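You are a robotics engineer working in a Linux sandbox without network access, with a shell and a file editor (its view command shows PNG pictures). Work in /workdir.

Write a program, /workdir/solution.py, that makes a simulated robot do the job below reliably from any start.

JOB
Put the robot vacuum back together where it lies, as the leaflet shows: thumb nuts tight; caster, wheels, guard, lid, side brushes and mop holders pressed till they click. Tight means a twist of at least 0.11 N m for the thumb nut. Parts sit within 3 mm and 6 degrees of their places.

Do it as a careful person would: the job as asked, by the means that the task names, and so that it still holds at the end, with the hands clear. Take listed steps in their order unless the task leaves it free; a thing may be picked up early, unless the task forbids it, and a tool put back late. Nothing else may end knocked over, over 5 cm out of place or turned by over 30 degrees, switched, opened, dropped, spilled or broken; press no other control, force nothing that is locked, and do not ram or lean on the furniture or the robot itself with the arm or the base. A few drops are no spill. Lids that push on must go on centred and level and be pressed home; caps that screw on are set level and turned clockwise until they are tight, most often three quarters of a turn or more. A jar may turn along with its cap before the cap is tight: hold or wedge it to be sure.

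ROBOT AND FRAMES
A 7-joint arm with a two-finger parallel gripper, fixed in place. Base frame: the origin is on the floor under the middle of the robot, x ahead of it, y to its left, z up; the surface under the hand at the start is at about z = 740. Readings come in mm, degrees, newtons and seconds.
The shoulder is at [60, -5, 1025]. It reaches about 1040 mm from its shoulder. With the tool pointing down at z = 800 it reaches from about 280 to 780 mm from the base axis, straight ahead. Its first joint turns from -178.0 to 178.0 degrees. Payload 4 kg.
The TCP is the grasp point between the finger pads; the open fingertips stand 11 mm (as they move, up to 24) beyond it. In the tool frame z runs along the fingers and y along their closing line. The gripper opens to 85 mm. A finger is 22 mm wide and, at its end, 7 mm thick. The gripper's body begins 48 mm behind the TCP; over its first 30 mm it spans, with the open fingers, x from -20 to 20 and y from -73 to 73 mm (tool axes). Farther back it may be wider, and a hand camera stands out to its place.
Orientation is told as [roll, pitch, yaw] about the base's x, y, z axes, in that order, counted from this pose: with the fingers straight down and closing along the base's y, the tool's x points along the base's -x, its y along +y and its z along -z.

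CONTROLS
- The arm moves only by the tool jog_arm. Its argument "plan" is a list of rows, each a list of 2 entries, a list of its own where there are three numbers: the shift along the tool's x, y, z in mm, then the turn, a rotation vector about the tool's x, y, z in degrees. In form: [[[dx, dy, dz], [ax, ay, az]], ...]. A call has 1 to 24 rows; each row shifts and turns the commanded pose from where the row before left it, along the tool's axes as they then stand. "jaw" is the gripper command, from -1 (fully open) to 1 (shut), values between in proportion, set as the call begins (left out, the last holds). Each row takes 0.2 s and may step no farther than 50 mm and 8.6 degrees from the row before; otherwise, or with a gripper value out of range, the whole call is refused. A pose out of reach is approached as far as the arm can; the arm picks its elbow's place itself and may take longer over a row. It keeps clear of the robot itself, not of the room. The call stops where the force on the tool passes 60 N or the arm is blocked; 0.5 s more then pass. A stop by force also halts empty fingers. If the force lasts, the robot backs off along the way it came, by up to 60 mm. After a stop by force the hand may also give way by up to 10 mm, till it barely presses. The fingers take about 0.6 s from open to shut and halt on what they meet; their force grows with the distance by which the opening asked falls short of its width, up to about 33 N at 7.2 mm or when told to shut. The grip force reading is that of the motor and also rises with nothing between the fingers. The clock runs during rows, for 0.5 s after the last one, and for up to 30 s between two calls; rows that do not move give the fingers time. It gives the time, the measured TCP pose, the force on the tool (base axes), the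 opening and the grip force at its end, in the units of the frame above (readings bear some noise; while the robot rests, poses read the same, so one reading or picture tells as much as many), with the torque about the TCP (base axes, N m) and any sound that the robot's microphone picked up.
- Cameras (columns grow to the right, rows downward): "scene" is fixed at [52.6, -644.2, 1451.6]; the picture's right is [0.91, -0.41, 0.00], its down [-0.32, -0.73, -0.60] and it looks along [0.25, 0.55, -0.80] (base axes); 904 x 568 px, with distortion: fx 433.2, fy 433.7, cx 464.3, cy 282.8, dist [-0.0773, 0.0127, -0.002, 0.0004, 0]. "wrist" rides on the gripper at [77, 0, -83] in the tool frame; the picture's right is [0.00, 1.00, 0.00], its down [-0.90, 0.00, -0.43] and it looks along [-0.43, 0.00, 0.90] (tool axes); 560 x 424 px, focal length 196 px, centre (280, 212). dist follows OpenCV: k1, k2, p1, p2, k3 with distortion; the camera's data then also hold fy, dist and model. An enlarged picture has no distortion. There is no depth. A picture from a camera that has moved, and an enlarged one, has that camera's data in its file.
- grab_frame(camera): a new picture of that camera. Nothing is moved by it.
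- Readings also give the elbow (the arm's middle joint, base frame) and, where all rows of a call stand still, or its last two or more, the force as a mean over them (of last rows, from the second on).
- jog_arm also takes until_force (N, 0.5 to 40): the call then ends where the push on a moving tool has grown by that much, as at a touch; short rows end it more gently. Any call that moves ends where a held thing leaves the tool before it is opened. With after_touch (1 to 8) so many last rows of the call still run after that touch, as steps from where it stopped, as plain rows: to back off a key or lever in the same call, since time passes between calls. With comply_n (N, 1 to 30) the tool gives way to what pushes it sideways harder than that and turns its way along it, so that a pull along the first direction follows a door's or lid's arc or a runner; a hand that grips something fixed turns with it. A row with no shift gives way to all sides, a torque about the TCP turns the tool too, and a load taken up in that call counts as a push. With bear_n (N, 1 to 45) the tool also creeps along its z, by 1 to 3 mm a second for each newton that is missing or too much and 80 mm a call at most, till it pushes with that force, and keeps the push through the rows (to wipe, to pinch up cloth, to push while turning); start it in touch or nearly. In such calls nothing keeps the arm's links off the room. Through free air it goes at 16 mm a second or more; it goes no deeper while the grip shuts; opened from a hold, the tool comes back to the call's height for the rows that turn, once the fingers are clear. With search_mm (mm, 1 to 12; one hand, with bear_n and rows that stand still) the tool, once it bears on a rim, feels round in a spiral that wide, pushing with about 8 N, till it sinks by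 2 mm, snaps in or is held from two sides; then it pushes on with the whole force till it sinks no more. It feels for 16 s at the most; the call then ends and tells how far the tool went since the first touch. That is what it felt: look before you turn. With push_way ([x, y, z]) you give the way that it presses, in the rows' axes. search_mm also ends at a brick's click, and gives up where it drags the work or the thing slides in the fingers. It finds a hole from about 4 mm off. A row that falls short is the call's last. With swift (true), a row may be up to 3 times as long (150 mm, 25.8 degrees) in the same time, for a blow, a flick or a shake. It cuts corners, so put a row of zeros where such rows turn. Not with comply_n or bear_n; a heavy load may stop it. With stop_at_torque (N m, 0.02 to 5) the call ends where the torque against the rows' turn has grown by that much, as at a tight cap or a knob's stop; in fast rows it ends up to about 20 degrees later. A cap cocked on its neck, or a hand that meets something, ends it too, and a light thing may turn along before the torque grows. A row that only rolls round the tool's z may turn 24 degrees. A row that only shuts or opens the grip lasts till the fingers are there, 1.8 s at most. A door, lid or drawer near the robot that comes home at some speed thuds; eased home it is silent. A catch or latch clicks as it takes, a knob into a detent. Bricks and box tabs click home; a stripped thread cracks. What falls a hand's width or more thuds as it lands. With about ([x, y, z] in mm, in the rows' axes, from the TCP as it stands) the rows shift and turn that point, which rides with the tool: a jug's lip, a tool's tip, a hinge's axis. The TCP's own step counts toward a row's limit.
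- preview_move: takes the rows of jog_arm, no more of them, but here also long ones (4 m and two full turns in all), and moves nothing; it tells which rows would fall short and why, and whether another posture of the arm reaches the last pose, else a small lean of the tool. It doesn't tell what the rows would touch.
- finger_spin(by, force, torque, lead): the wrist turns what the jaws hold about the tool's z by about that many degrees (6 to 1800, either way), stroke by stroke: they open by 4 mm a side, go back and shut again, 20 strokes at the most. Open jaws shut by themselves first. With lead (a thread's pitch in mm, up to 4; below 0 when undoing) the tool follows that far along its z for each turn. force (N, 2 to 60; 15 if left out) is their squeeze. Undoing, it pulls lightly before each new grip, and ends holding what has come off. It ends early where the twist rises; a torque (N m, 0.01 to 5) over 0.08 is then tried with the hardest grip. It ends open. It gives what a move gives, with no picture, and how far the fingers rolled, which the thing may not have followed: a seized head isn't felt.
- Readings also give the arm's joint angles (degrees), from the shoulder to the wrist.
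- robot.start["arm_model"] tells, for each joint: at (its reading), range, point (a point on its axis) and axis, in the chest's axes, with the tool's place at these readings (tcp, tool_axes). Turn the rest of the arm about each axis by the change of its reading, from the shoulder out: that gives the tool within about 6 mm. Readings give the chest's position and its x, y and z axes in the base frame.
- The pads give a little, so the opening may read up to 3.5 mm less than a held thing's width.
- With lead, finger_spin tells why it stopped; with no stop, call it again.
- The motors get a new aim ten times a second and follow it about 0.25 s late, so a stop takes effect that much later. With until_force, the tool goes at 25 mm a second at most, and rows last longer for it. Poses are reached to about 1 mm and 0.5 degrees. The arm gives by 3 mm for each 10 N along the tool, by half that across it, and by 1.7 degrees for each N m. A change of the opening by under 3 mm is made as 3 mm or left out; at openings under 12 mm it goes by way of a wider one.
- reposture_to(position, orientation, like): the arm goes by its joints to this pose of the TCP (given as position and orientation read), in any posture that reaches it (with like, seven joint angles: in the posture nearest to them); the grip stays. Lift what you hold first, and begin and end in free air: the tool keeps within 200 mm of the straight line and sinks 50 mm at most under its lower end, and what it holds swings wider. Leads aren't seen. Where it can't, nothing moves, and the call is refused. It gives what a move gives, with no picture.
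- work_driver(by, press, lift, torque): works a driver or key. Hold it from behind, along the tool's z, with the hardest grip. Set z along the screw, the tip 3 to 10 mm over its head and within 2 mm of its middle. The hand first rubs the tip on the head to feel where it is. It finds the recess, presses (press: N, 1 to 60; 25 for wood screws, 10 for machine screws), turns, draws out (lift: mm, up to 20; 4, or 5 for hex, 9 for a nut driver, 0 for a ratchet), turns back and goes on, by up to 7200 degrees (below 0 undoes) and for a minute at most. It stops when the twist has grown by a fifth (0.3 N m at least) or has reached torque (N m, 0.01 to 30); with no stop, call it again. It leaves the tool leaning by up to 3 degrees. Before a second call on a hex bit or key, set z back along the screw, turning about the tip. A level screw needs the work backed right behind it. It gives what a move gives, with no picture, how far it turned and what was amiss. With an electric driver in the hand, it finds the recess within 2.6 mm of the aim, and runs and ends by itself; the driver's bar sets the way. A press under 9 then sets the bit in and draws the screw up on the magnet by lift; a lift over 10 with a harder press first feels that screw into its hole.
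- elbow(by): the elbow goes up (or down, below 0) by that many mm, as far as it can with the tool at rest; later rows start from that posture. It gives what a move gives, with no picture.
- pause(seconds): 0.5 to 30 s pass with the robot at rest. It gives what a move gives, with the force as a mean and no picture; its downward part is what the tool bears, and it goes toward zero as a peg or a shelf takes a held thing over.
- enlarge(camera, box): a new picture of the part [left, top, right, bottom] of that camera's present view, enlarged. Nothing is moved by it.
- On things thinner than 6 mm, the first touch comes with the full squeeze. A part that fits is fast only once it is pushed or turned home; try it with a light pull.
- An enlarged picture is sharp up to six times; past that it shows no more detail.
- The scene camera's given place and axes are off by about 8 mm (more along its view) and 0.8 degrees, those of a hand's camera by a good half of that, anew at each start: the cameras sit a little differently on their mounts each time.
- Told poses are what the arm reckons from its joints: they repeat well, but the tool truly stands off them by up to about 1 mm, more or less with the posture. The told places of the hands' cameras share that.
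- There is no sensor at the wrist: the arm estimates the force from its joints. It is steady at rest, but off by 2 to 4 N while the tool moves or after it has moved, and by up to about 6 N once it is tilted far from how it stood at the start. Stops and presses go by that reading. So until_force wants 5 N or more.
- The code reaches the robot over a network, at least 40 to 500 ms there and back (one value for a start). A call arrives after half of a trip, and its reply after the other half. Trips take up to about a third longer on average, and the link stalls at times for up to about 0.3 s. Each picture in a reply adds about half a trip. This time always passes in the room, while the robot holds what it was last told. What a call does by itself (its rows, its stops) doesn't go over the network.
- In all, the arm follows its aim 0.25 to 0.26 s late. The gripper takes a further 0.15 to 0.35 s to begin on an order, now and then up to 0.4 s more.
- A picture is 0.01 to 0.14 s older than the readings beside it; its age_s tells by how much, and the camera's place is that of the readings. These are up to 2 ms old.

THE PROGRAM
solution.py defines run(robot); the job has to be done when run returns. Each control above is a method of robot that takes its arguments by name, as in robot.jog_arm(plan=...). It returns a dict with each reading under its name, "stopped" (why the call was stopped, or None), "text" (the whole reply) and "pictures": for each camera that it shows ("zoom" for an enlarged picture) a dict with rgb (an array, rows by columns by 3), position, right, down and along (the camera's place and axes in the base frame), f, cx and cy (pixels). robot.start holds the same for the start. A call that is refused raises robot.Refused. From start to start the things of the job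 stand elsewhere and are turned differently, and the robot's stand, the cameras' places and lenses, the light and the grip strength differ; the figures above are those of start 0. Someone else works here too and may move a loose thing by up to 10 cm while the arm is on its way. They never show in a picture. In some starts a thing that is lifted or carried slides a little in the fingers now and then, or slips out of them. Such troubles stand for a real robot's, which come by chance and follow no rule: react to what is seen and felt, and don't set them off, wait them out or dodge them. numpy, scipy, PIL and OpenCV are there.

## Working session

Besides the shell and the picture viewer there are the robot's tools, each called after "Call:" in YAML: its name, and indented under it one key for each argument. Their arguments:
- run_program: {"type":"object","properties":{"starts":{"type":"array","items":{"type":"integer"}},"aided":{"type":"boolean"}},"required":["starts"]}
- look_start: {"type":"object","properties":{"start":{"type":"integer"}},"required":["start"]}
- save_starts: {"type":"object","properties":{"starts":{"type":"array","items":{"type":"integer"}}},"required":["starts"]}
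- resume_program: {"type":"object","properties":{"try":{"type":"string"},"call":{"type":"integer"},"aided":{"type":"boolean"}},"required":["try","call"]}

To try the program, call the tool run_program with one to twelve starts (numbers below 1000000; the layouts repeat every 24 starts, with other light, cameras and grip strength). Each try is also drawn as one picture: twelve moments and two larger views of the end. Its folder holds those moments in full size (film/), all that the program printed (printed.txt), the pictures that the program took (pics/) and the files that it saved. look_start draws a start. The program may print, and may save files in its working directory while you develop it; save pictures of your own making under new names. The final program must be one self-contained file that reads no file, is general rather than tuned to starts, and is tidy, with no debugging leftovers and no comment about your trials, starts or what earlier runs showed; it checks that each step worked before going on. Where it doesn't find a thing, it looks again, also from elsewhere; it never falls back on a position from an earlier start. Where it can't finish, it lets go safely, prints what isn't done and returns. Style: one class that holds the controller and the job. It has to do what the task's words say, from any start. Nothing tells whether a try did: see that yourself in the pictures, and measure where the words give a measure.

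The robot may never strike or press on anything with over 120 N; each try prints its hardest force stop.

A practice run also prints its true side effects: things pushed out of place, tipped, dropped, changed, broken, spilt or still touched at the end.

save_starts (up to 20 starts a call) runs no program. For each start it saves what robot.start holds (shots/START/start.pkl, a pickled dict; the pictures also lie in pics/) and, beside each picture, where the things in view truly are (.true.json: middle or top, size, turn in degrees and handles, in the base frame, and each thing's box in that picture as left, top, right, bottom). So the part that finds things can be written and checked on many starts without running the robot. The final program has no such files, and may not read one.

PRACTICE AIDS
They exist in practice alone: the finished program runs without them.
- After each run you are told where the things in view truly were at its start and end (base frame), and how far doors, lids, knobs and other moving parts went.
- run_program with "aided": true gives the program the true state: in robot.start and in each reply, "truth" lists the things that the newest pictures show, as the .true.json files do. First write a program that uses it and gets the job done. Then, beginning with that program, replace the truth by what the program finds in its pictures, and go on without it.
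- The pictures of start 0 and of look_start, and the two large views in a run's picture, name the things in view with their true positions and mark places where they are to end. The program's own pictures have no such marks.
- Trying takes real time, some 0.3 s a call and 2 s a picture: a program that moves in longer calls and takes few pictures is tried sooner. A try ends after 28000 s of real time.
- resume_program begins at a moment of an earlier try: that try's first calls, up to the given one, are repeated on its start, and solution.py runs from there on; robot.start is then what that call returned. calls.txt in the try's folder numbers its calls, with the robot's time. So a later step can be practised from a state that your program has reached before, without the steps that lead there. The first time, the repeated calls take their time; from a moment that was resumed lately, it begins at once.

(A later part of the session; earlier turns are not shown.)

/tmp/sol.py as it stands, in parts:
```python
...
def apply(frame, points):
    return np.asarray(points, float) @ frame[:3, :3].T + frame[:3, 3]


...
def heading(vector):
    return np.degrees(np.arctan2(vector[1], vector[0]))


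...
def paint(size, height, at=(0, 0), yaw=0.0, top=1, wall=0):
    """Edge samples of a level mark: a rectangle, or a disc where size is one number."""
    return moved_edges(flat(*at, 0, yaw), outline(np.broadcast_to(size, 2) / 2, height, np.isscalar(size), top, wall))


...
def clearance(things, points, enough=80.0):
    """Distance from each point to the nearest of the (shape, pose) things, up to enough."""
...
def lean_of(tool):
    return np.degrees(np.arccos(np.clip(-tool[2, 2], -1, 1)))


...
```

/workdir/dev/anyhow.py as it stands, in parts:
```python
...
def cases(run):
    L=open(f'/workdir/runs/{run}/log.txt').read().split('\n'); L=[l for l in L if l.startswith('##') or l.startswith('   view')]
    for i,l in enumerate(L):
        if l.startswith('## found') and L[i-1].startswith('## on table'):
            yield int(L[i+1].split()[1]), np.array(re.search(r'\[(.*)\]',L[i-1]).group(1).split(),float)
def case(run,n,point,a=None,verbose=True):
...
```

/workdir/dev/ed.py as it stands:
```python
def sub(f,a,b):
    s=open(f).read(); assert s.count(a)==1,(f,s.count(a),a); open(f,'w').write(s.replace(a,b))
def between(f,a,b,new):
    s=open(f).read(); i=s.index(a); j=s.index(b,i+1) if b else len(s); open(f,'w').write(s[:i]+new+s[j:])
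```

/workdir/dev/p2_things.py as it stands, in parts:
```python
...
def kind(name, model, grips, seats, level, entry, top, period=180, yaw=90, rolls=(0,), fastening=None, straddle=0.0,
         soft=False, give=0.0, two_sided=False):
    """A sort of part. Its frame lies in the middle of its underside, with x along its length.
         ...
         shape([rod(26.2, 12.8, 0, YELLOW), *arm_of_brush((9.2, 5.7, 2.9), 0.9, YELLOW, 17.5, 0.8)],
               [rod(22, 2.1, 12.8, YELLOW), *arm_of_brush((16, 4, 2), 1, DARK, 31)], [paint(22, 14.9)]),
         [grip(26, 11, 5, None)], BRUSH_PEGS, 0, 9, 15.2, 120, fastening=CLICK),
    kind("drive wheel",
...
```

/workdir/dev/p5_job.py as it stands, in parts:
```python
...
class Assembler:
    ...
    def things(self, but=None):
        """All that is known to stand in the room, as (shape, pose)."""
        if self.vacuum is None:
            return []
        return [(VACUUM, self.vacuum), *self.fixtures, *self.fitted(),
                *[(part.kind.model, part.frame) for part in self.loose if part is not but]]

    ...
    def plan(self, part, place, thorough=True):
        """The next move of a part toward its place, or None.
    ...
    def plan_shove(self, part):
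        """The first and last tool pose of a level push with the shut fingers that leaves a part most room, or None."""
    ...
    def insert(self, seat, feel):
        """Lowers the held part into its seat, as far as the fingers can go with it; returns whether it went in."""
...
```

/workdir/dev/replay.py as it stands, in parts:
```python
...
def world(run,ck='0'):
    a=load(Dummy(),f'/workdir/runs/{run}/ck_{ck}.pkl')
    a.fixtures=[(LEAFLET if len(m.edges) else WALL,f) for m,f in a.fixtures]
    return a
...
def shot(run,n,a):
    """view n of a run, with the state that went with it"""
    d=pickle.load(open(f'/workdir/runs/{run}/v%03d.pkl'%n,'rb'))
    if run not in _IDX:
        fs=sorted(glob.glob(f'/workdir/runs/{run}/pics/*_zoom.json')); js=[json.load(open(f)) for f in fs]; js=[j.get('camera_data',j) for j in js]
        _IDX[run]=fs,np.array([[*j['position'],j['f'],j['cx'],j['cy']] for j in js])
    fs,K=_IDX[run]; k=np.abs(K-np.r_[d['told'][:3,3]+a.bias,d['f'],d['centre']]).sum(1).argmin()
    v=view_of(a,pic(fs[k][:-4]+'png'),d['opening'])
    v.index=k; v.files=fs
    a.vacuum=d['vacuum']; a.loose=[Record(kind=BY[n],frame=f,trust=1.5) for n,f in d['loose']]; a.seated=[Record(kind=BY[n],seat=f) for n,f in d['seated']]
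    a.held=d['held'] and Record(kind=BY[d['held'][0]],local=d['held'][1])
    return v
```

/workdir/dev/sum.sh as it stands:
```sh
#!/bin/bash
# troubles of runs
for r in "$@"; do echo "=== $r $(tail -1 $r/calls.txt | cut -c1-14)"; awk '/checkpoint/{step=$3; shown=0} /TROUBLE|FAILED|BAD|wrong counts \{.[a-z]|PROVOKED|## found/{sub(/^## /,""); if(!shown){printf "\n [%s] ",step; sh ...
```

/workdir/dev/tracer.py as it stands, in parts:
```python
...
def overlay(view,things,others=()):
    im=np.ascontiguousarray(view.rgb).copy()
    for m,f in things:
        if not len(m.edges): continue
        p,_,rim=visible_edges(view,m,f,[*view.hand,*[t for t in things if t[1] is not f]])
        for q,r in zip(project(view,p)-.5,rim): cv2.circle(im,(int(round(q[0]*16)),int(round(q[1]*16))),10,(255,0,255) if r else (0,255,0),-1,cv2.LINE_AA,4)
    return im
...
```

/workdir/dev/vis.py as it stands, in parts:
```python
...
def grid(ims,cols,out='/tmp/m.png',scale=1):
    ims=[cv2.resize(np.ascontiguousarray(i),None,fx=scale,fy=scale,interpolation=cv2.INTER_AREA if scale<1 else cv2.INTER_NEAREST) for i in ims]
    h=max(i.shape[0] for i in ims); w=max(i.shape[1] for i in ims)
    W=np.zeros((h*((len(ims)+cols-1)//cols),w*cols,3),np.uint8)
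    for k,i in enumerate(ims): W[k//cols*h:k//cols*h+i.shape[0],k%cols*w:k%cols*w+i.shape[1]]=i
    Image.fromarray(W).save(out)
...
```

View /tmp/m1.png

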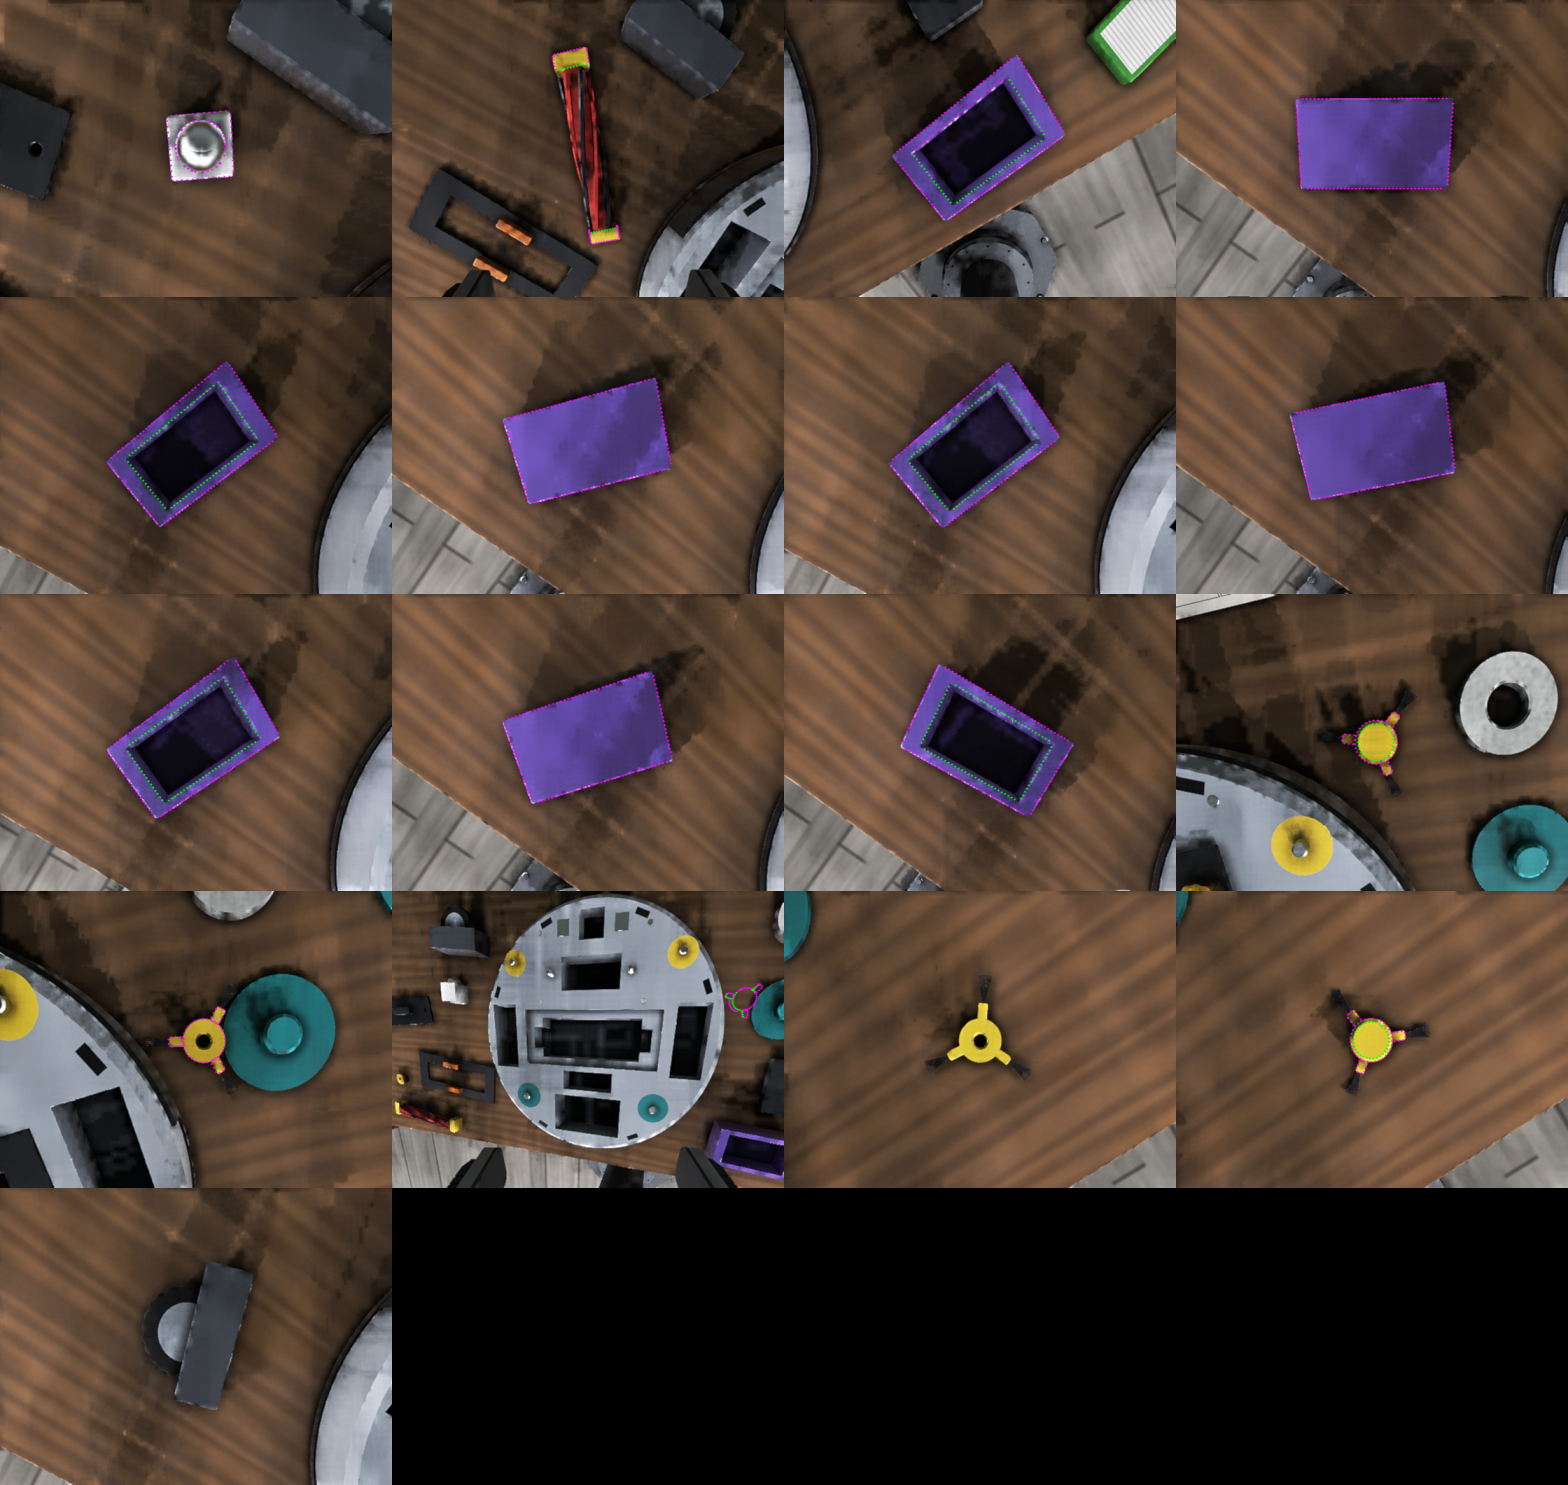

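```bash
cd /workdir/dev; cat > /tmp/f.py <<'EOF'
import sys; sys.path.insert(0,'/workdir/dev')
from anyhow import *
ims=[]
for n,p in cases('019_start1'):
    if n in (233,262):
        views,got=case('019_start1',n,p); ims+=[v.rgb for v in views]
grid(ims,3,scale=0.6)
EOF
python /tmp/f.py
```

```text
019_start1 233 side brush was [ 0. -0. -1.] now None
019_start1 262 drive wheel was [-0.  1. -0.] now None
```

View /tmp/m.png

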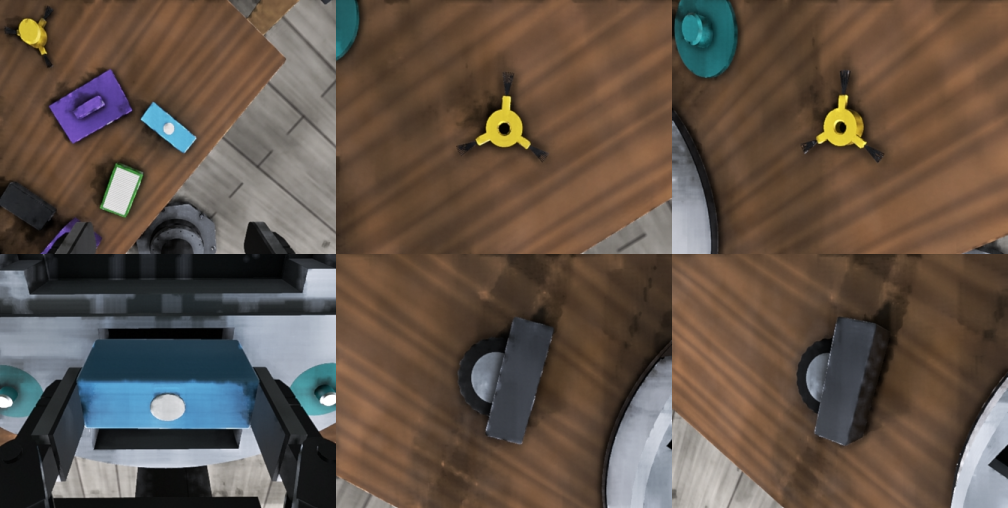

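```bash
cd /workdir/dev; python - <<'EOF'
import sys; sys.path.insert(0,'/workdir/dev')
from ed import *
sub('/workdir/dev/p2_things.py',"[paint(22, 14.9)]),","\n               [paint(22, 14.9), paint(10, 0, top=-1, wall=-1)]),")
sub('/workdir/dev/p2_things.py',"DARK, 31)], \n","DARK, 31)],\n")
sub('/workdir/dev/replay.py',"fs=sorted(glob.glob(f'/workdir/runs/{run}/pics/*_zoom.json'));","fs=sorted(glob.glob(f'/workdir/runs/{run}/pics/*_zoom.json'),key=lambda f:int(os.path.basename(f).split('_')[0]));")
EOF
cat > /tmp/f.py <<'EOF'
import sys; sys.path.insert(0,'/workdir/dev')
from replay import *
a=world('019_start8'); v=shot('019_start8',47,a); p=a.loose[-1]; t=time.time()
print(p.kind.name,p.frame[:3,3],clearance(a.things(p),apply(p.frame,p.kind.model.hull)).min())
print(a.plan(p,(132,0)),time.time()-t)
r=a.plan_shove(p); print(r and (r[0][:3,3],r[1][:3,3],lean_of(r[0]),heading(r[0][:3,0])),time.time()-t)
grid([overlay(v,a.things())],1)
EOF
python /tmp/f.py
```

```text
ball caster [700.96 -36.74 775.2 ] 1.0876571860308388
None 9.111761808395386
(array([703.39, -71.58, 785.44]), array([682.69,   5.69, 785.44]), np.float64(0.0), np.float64(-149.99999999999997)) 9.738725423812866
```

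View /tmp/m.png

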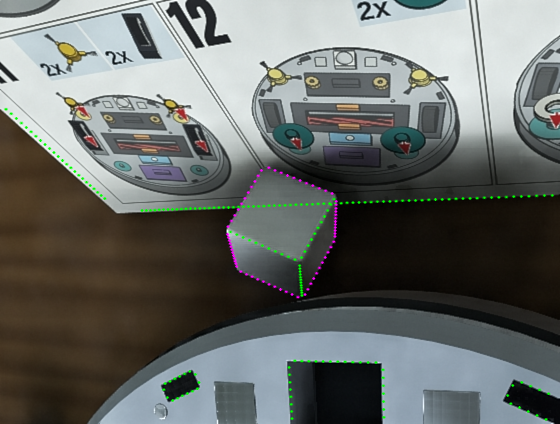

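Call:
run_program:
  starts: [0,7,8,9,17,18]
  aided: true

```text
start 0: the program ran to its end; ended at 1538 s after 854 calls; force stops 1, the hardest at 60 N; side effects: none; picture: runs/020_start0/film.png
truly, at the start (base frame, mm): robot vacuum middle [430.0, -80.0, 780.0], turned -90.0 degrees; battery pack middle [507.0, 142.0, 755.0], turned -31.0 degrees; battery cover middle [446.0, 338.0, 747.0], turned -84.0 degrees; brush roller middle [266.0, 226.0, 754.0], turned -103.0 degrees; water cartridge middle [392.0, -608.0, 756.0], turned -56.0 degrees; dust cassette middle [296.0, -310.0, 760.0], turned -91.0 degrees; foam filter middle [389.0, -320.0, 746.0], turned 67.0 degrees; pleated filter middle [333.0, -450.0, 747.0], turned -5.0 degrees; mop pad middle [626.0, -300.0, 747.0], turned -157.0 degrees; mop pad middle [585.0, -442.0, 747.0], turned 56.0 degrees; thumb nut middle [229.0, 49.0, 746.0], turned -86.0 degrees; thumb nut middle [524.0, 286.0, 746.0], turned 52.0 degrees; ball caster middle [355.0, 393.0, 755.0], turned -130.0 degrees; drive wheel middle [697.0, 163.0, 758.0], turned 22.0 degrees; drive wheel middle [584.0, 274.0, 758.0], turned 0.0 degrees; roller guard middle [353.0, 226.0, 748.0], turned -89.0 degrees
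truly, at the end (base frame, mm): robot vacuum middle [430.0, -80.0, 780.0], turned -90.0 degrees; battery cover middle [511.0, -81.0, 813.0], turned -90.0 degrees; brush roller middle [430.0, -80.0, 793.0], turned 90.0 degrees; water cartridge middle [372.0, -80.0, 800.0], turned -90.0 degrees; dust cassette middle [321.0, -80.0, 786.0], turned -90.0 degrees; foam filter middle [320.0, -81.0, 782.0], turned 90.0 degrees; pleated filter middle [361.0, -160.0, 817.0], turned -66.0 degrees; mop pad middle [626.0, -300.0, 747.0], turned -157.0 degrees; mop pad middle [585.0, -442.0, 747.0], turned 56.0 degrees; thumb nut middle [510.0, -131.0, 816.0], turned -134.0 degrees; thumb nut middle [510.0, -29.0, 816.0], turned -1.0 degrees; ball caster middle [562.0, -80.0, 807.0], turned -90.0 degrees; drive wheel middle [697.0, 163.0, 758.0], turned 22.0 degrees; drive wheel middle [584.0, 274.0, 758.0], turned 0.0 degrees; roller guard middle [430.0, -80.0, 810.0], turned 90.0 degrees; side brush middle [481.0, -561.0, 748.0], turned 10.0 degrees
10 pleated filter it is not to be seen

start 7: the program ran to its end; ended at 1728 s after 664 calls; force stops 0; side effects: none; picture: runs/020_start7/film.png
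truly, at the start (base frame, mm): robot vacuum middle [487.0, 215.0, 780.0], turned -89.0 degrees; battery pack middle [454.0, 431.0, 755.0], turned -177.0 degrees; battery cover middle [439.0, 557.0, 747.0], turned -84.0 degrees; brush roller middle [246.0, 463.0, 754.0], turned 83.0 degrees; water cartridge middle [787.0, -45.0, 756.0], turned -176.0 degrees; dust cassette middle [256.0, 3.0, 760.0], turned -77.0 degrees; foam filter middle [356.0, -37.0, 746.0], turned -106.0 degrees; pleated filter middle [269.0, -110.0, 747.0], turned -91.0 degrees; mop pad middle [620.0, -14.0, 747.0], turned -101.0 degrees; mop pad middle [562.0, -149.0, 747.0], turned -79.0 degrees; thumb nut middle [422.0, 773.0, 746.0], turned -65.0 degrees; thumb nut middle [306.0, 752.0, 746.0], turned -125.0 degrees; ball caster middle [253.0, 692.0, 755.0], turned 95.0 degrees; drive wheel middle [583.0, 483.0, 758.0], turned -135.0 degrees; drive wheel middle [667.0, 607.0, 758.0], turned 87.0 degrees; roller guard middle [344.0, 566.0, 748.0], turned -88.0 degrees
truly, at the end (base frame, mm): robot vacuum middle [488.0, 215.0, 780.0], turned -89.0 degrees; battery cover middle [569.0, 215.0, 813.0], turned -89.0 degrees; brush roller middle [246.0, 463.0, 754.0], turned 83.0 degrees; water cartridge middle [430.0, 214.0, 800.0], turned -89.0 degrees; dust cassette middle [256.0, 3.0, 760.0], turned -77.0 degrees; foam filter middle [356.0, -37.0, 746.0], turned -106.0 degrees; pleated filter middle [269.0, -110.0, 747.0], turned -91.0 degrees; mop pad middle [620.0, -14.0, 747.0], turned -101.0 degrees; mop pad middle [562.0, -149.0, 747.0], turned -79.0 degrees; thumb nut middle [567.0, 266.0, 816.0], turned 39.0 degrees; thumb nut middle [568.0, 164.0, 816.0], turned 158.0 degrees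; ball caster middle [620.0, 216.0, 807.0], turned -90.0 degrees; drive wheel middle [586.0, 488.0, 758.0], turned -136.0 degrees; drive wheel middle [667.0, 607.0, 758.0], turned 87.0 degrees; roller guard middle [344.0, 566.0, 748.0], turned -88.0 degrees; side brush middle [502.0, -261.0, 748.0], turned -73.0 degrees
5 thumb nut the arm was stopped on its way
ine 44, in go
    try: go2(*a,**k)
         ~~~^^^^^^^^
  File "/workdir/dev/runner.py", line 62, in go2
    if not a.held: trace('view',a,a.look_at(a.vacuum[:3,3],330,380))
                                  ~~~~~~~~~^^^^^^^^^^^^^^^^^^^^^^^^
  File "/workdir/dev/p5_job.py", line 192, in look_at
    self.travel(self.viewpoint(point, distance, twist, side), OPEN)
    ~~~~~~~~~~~^^^^^^^^^^^^^^^^^^^^^^^^^^^^^^^^^^^^^^^^^^^^^^^^^^^^
  File "/workdir/dev/p5_job.py", line 143, in travel
    self.glide(piece, opening)
    ~~~~~~~~~~^^^^^^^^^^^^^^^^
  File "/workdir/dev/p5_job.py", line 88, in glide
    raise RuntimeError("the arm was stopped on its way")
RuntimeError: the arm was stopped on its way

start 8: the program ran to its end; ended at 1996 s after 1067 calls; force stops 1, the hardest at 66 N; side effects: none; picture: runs/020_start8/film.png
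truly, at the start (base frame, mm): robot vacuum middle [505.0, -71.0, 780.0], turned -89.0 degrees; battery pack middle [550.0, 145.0, 755.0], turned 169.0 degrees; battery cover middle [537.0, 399.0, 747.0], turned 19.0 degrees; brush roller middle [307.0, 203.0, 754.0], turned -91.0 degrees; water cartridge middle [511.0, -597.0, 756.0], turned 163.0 degrees; dust cassette middle [325.0, -332.0, 760.0], turned -105.0 degrees; foam filter middle [432.0, -299.0, 746.0], turned -110.0 degrees; pleated filter middle [330.0, -443.0, 747.0], turned -90.0 degrees; mop pad middle [738.0, -448.0, 747.0], turned 12.0 degrees; mop pad middle [444.0, -440.0, 747.0], turned -110.0 degrees; thumb nut middle [488.0, 227.0, 746.0], turned -170.0 degrees; thumb nut middle [673.0, 310.0, 746.0], turned -74.0 degrees; ball caster middle [500.0, 316.0, 755.0], turned -162.0 degrees; drive wheel middle [595.0, 262.0, 758.0], turned 4.0 degrees; drive wheel middle [397.0, 414.0, 758.0], turned -158.0 degrees; roller guard middle [395.0, 237.0, 748.0], turned -84.0 degrees
truly, at the end (base frame, mm): robot vacuum middle [506.0, -71.0, 780.0], turned -89.0 degrees; battery cover middle [587.0, -69.0, 813.0], turned -89.0 degrees; brush roller middle [506.0, -71.0, 793.0], turned 91.0 degrees; water cartridge middle [448.0, -73.0, 800.0], turned -89.0 degrees; dust cassette middle [397.0, -73.0, 786.0], turned -89.0 degrees; mop pad middle [418.0, 20.0, 817.0], turned -122.0 degrees; mop pad middle [422.0, -166.0, 817.0], turned -93.0 degrees; thumb nut middle [587.0, -120.0, 816.0], turned 88.0 degrees; thumb nut middle [585.0, -18.0, 816.0], turned -121.0 degrees; ball caster middle [638.0, -68.0, 807.0], turned 91.0 degrees; drive wheel middle [509.0, -198.0, 807.0], turned 91.0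 degrees; drive wheel middle [503.0, 56.0, 807.0], turned 91.0 degrees; roller guard middle [506.0, -71.0, 810.0], turned 91.0 degrees; side brush middle [604.0, -167.0, 814.0], turned 92.0 degrees; side brush middle [606.0, 33.0, 814.0], turned -32.0 degrees; cassette lid middle [397.0, -73.0, 812.0], turned -89.0 degrees

start 9: the program ran to its end; ended at 1511 s after 902 calls; force stops 0; side effects: none; picture: runs/020_start9/film.png
truly, at the start (base frame, mm): robot vacuum middle [518.0, 175.0, 780.0], turned -89.0 degrees; battery pack middle [506.0, 401.0, 755.0], turned 44.0 degrees; battery cover middle [500.0, 528.0, 747.0], turned -87.0 degrees; brush roller middle [299.0, 444.0, 754.0], turned -96.0 degrees; water cartridge middle [679.0, -355.0, 756.0], turned -26.0 degrees; dust cassette middle [330.0, -177.0, 760.0], turned -24.0 degrees; foam filter middle [340.0, -68.0, 746.0], turned 91.0 degrees; pleated filter middle [495.0, -347.0, 747.0], turned 127.0 degrees; mop pad middle [621.0, -52.0, 747.0], turned -84.0 degrees; mop pad middle [628.0, -153.0, 747.0], turned -101.0 degrees; thumb nut middle [716.0, 549.0, 746.0], turned 43.0 degrees; thumb nut middle [497.0, 681.0, 746.0], turned -158.0 degrees; ball caster middle [322.0, 624.0, 755.0], turned -56.0 degrees; drive wheel middle [627.0, 432.0, 758.0], turned 93.0 degrees; drive wheel middle [595.0, 564.0, 758.0], turned -160.0 degrees; roller guard middle [394.0, 463.0, 748.0], turned -96.0 degrees
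truly, at the end (base frame, mm): robot vacuum middle [518.0, 175.0, 780.0], turned -89.0 degrees; battery cover middle [599.0, 175.0, 813.0], turned -89.0 degrees; brush roller middle [299.0, 444.0, 754.0], turned -96.0 degrees; water cartridge middle [460.0, 175.0, 800.0], turned 91.0 degrees; dust cassette middle [330.0, -177.0, 760.0], turned -24.0 degrees; foam filter middle [340.0, -68.0, 746.0], turned 91.0 degrees; pleated filter middle [495.0, -347.0, 747.0], turned 127.0 degrees; mop pad middle [621.0, -52.0, 747.0], turned -84.0 degrees; mop pad middle [628.0, -153.0, 747.0], turned -101.0 degrees; thumb nut middle [566.0, 310.0, 812.0], turned -65.0 degrees; thumb nut middle [597.0, 227.0, 816.0], turned 36.0 degrees; ball caster middle [650.0, 177.0, 807.0], turned -89.0 degrees; drive wheel middle [627.0, 432.0, 758.0], turned 93.0 degrees; drive wheel middle [595.0, 564.0, 758.0], turned -160.0 degrees; roller guard middle [394.0, 463.0, 748.0], turned -96.0 degrees; side brush middle [721.0, -137.0, 748.0], turned 61.0 degrees
5 thumb nut it is not to be seen

start 17: the program ran to its end; ended at 2076 s after 1096 calls; force stops 0; side effects: none; picture: runs/020_start17/film.png
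truly, at the start (base frame, mm): robot vacuum middle [514.0, -75.0, 780.0], turned -90.0 degrees; battery pack middle [553.0, 151.0, 755.0], turned 12.0 degrees; battery cover middle [651.0, 453.0, 747.0], turned 170.0 degrees; brush roller middle [360.0, 213.0, 754.0], turned -94.0 degrees; water cartridge middle [375.0, -436.0, 756.0], turned 22.0 degrees; dust cassette middle [375.0, -316.0, 760.0], turned -85.0 degrees; foam filter middle [708.0, -417.0, 746.0], turned -124.0 degrees; pleated filter middle [470.0, -413.0, 747.0], turned -103.0 degrees; mop pad middle [702.0, -298.0, 747.0], turned -67.0 degrees; mop pad middle [834.0, -614.0, 747.0], turned -97.0 degrees; thumb nut middle [434.0, 489.0, 746.0], turned -64.0 degrees; thumb nut middle [648.0, 370.0, 746.0], turned 165.0 degrees; ball caster middle [636.0, 140.0, 755.0], turned -81.0 degrees; drive wheel middle [759.0, 167.0, 758.0], turned -95.0 degrees; drive wheel middle [551.0, 323.0, 758.0], turned -127.0 degrees; roller guard middle [441.0, 235.0, 748.0], turned -85.0 degrees
truly, at the end (base frame, mm): robot vacuum middle [514.0, -75.0, 780.0], turned -90.0 degrees; battery cover middle [595.0, -75.0, 813.0], turned 90.0 degrees; brush roller middle [514.0, -75.0, 793.0], turned 90.0 degrees; water cartridge middle [456.0, -75.0, 800.0], turned 90.0 degrees; dust cassette middle [404.0, -75.0, 786.0], turned -90.0 degrees; pleated filter middle [405.0, -75.0, 795.0], turned -89.0 degrees; mop pad middle [702.0, -298.0, 747.0], turned -67.0 degrees; mop pad middle [834.0, -614.0, 747.0], turned -97.0 degrees; thumb nut middle [594.0, -125.0, 816.0], turned -142.0 degrees; thumb nut middle [594.0, -23.0, 816.0], turned 120.0 degrees; ball caster middle [646.0, -74.0, 807.0], turned 90.0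 degrees; drive wheel middle [759.0, 167.0, 758.0], turned -95.0 degrees; drive wheel middle [551.0, 323.0, 758.0], turned -127.0 degrees; roller guard middle [514.0, -75.0, 810.0], turned 90.0 degrees; side brush middle [377.0, -553.0, 748.0], turned -98.0 degrees; side brush middle [826.0, -439.0, 748.0], turned 81.0 degrees
10 pleated filter it is not to be seen

start 18: the program ran to its end; ended at 2442 s after 1433 calls; force stops 1, the hardest at 62 N; side effects: none; picture: runs/020_start18/film.png
truly, at the start (base frame, mm): robot vacuum middle [405.0, -125.0, 780.0], turned -90.0 degrees; battery pack middle [507.0, 105.0, 755.0], turned -97.0 degrees; battery cover middle [422.0, 374.0, 747.0], turned -18.0 degrees; brush roller middle [291.0, 181.0, 754.0], turned -89.0 degrees; water cartridge middle [682.0, -379.0, 756.0], turned -178.0 degrees; dust cassette middle [265.0, -551.0, 760.0], turned -108.0 degrees; foam filter middle [332.0, -679.0, 746.0], turned 88.0 degrees; pleated filter middle [363.0, -531.0, 747.0], turned 53.0 degrees; mop pad middle [574.0, -381.0, 747.0], turned 40.0 degrees; mop pad middle [561.0, -524.0, 747.0], turned -2.0 degrees; thumb nut middle [587.0, 181.0, 746.0], turned 157.0 degrees; thumb nut middle [242.0, 301.0, 746.0], turned 125.0 degrees; ball caster middle [279.0, 400.0, 755.0], turned 58.0 degrees; drive wheel middle [484.0, 224.0, 758.0], turned -164.0 degrees; drive wheel middle [694.0, 223.0, 758.0], turned -168.0 degrees; roller guard middle [378.0, 178.0, 748.0], turned 96.0 degrees
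truly, at the end (base frame, mm): robot vacuum middle [405.0, -125.0, 780.0], turned -90.0 degrees; battery cover middle [486.0, -126.0, 813.0], turned -90.0 degrees; brush roller middle [405.0, -125.0, 793.0], turned 89.0 degrees; water cartridge middle [347.0, -125.0, 800.0], turned 90.0 degrees; dust cassette middle [296.0, -125.0, 786.0], turned -90.0 degrees; mop pad middle [319.0, -32.0, 817.0], turned 69.0 degrees; mop pad middle [318.0, -218.0, 817.0], turned -3.0 degrees; thumb nut middle [485.0, -75.0, 816.0], turned 117.0 degrees; thumb nut middle [485.0, -177.0, 816.0], turned 34.0 degrees; ball caster middle [537.0, -126.0, 807.0], turned 90.0 degrees; drive wheel middle [404.0, -252.0, 807.0], turned -90.0 degrees; drive wheel middle [405.0, 2.0, 807.0], turned 90.0 degrees; roller guard middle [405.0, -125.0, 810.0], turned -91.0 degrees; side brush middle [493.0, -236.0, 814.0], turned -151.0 degrees; side brush middle [508.0, -24.0, 814.0], turned -33.0 degrees; cassette lid middle [296.0, -125.0, 812.0], turned -91.0 degrees
```

```bash
cd /workdir; dev/sum.sh runs/020_* | cut -c1-700
```

```text
=== runs/020_start0 854 1537.9 s e

 [0] PROVOKED water cartridge; !slip; found [440.24 -206.04 806.45] [-0.02 0.01 1.00] 1.16; 
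 [4] !slip; found [528.67 254.52 740.78] [-0.00 -0.02 1.00] 1.25; PROVOKED thumb nut; !slip; found [564.31 98.77 740.79] [0.00 0.02 1.00] 1.24; 
 [10] PROVOKED pleated filter; !slip; !it is not to be seen; FAILED it is not to be seen; 
=== runs/020_start17 1096 2076.0 s 

 [0] PROVOKED water cartridge; !slip; found [373.64 -436.85 740.36] [0.01 -0.01 1.00] 1.35; 
 [2] PROVOKED battery pack; !slip; found [554.00 149.44 740.39] [0.00 -0.01 1.00] 1.39; 
 [6] PROVOKED brush roller; !slip; found [490.83 123.17 762.71] [0.00 0.02 -1.00] 1.01; found [418.94 438.93 740.32] [0.00 0.01 1.00] 1.29; 
 [8] !slip; found [356.08 -327.89 740.34] [0.01 0.00 1.00] 1.45; PROVOKED dust cassette; !slip; found [388.47 -173.35 805.99] [-0.00 0.00 1.00] 1.30; 
 [9] !it no longer lies where it was seen; found [656.72 -480.15 740.75] [0.03 0.05 1.00] 1.41; !the arm was stopped on its way; PROVOKED foam filter; !slip; found [478.42 133.35 740.15] [-0.00 -0.06 1.00] 1.46; 
 [10] PROVOKED pleated filter; !slip; found [468.56 -413.92 740.70] [0.01 -0.00 1.00] 1.43; !slip; !it is not to be seen; FAILED it is not to be seen; 
=== runs/020_start18 1433 2441.8 s 

 [] wrong counts {'battery cover': 2, 'foam filter': 2}; 
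 [2] PROVOKED battery pack; !slip; found [513.85 109.62 740.31] [0.00 0.01 1.00] 1.44; 
 [3] PROVOKED battery cover; !slip; found [516.74 -43.83 812.31] [0.07 0.04 1.00] 1.29; 
 [6] PROVOKED brush roller; !slip; found [304.97 168.08 750.06] [0.13 0.05 0.99] 1.13; 
 [7] PROVOKED roller guard; !slip; found [435.05 91.35 755.90] [0.00 0.00 -1.00] 1.19; found [378.33 359.33 755.97] [0.00 0.01 -1.00] 1.20; found [393.62 349.55 740.96] [-0.01 -0.01 1.00] 1.16; 
 [9] PROVOKED foam filter; !slip; found [381.32 -355.07 742.94] [0.05 -0.01 1.00] 1.40; 
 [11] PROVOKED cassette lid; !slip; found [467.75 -692.83 740.91] [0.00 -0.00 1.00] 1.36; 
 [14] PROVOKED drive wheel; !slip; found [420.42 52.32 758.33] [-0.00 1.00 -0.03] 1.27; 
 [16] PROVOKED mop holder; !slip; found [447.14 -130.27 819.82] [0.01 0.04 1.00] 1.22; 
 [17] PROVOKED mop holder; !slip; found [467.57 -355.42 740.61] [-0.00 0.00 1.00] 1.35; 
 [18] PROVOKED mop pad; !slip; found [566.14 -293.32 740.71] [0.00 0.00 1.00] 1.32; 
 [19] !it has turned too far in the fingers; 
=== runs/020_start7 664 1728.2 s j

 [0] PROVOKED water cartridge; !slip; found [788.18 -47.88 740.17] [0.00 -0.01 1.00] 1.39; 
 [2] PROVOKED battery pack; !slip; found [478.23 455.63 770.68] [0.00 0.01 -1.00] 1.45; found [389.68 -341.76 740.26] [-0.00 0.02 1.00] 1.35; 
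 [3] PROVOKED battery cover; !slip; found [543.17 415.02 776.39] [0.57 0.00 0.82] 1.34; !the fingers did not close on it; found [434.02 -276.24 740.55] [0.00 0.01 1.00] 1.32; 
 [5] PROVOKED thumb nut; !slip; found [641.04 58.12 740.68] [0.01 -0.01 1.00] 1.32; !the arm was stopped on its way; !the arm was stopped on its way; !the arm was stopped on its way; !the arm was stopped on its way; FAILED the arm was stopped on its way; 
=== runs/020_start8 1067 1995.4 s 

 [1] PROVOKED ball caster; !slip; found [643.83 -54.02 805.88] [-0.00 0.01 1.00] 1.14; 
 [5] PROVOKED thumb nut; !slip; found [554.80 113.28 740.04] [-0.01 0.04 1.00] 1.19; 
 [11] PROVOKED cassette lid; !slip; found [446.60 -210.22 806.39] [-0.00 0.01 1.00] 1.30; 
=== runs/020_start9 902 1510.7 s e

 [2] PROVOKED battery pack; !slip; found [560.48 492.57 770.71] [-0.00 0.01 -1.00] 1.36; found [598.76 -320.13 770.35] [0.00 0.01 -1.00] 1.42; found [600.72 -320.43 770.62] [-0.01 -0.01 -1.00] 1.38; !the fingers did not close on it; found [651.67 -344.87 770.08] [-0.01 0.01 -1.00] 1.39; found [608.49 -282.36 740.36] [-0.00 0.01 1.00] 1.36; 
 [3] PROVOKED battery cover; !slip; found [555.93 413.55 740.54] [0.00 0.01 1.00] 1.36; 
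 [4] PROVOKED thumb nut; !slip; 
 [5] !it is not to be seen; FAILED it is not to be seen; 
```

```bash
cd /workdir; ls; ls dev; ls runs | tail -30; wc -l dev/p*.py
```

```text
dev
pics
runs
shots
solution.py
start0
__pycache__
anyhow.py
base.py
build.py
chk.py
collect.py
devsol.sh
ed.py
fitparts.py
fitvac.py
lens0.npy
lg.sh
lowered.py
mont.py
nutfit.py
nutfit2.py
nutfit3.py
nutshots.py
oddplan.py
old
outl.py
p1_geom.py
p2_things.py
p3_sight.py
p4_plan.py
p5_job.py
plantest.py
refit.py
replay.py
runner.py
showp.py
slips.py
step.sh
sum.sh
survey0.pkl
survey1.pkl
tab.py
tracer.py
truth.py
vis.py
017_start26
017_start27
017_start29
017_start32
017_start33
017_start34
017_start35
017_start36
017_start37
017_start38
017_start39
017_start40
018_start26
018_start29
018_start32
018_start33
018_start35
018_start38
019_start0
019_start1
019_start4
019_start6
019_start7
019_start8
020_start0
020_start17
020_start18
020_start7
020_start8
020_start9
   333 dev/p1_geom.py
   224 dev/p2_things.py
   348 dev/p3_sight.py
   158 dev/p4_plan.py
   851 dev/p5_job.py
    20 dev/plantest.py
  1934 total
```

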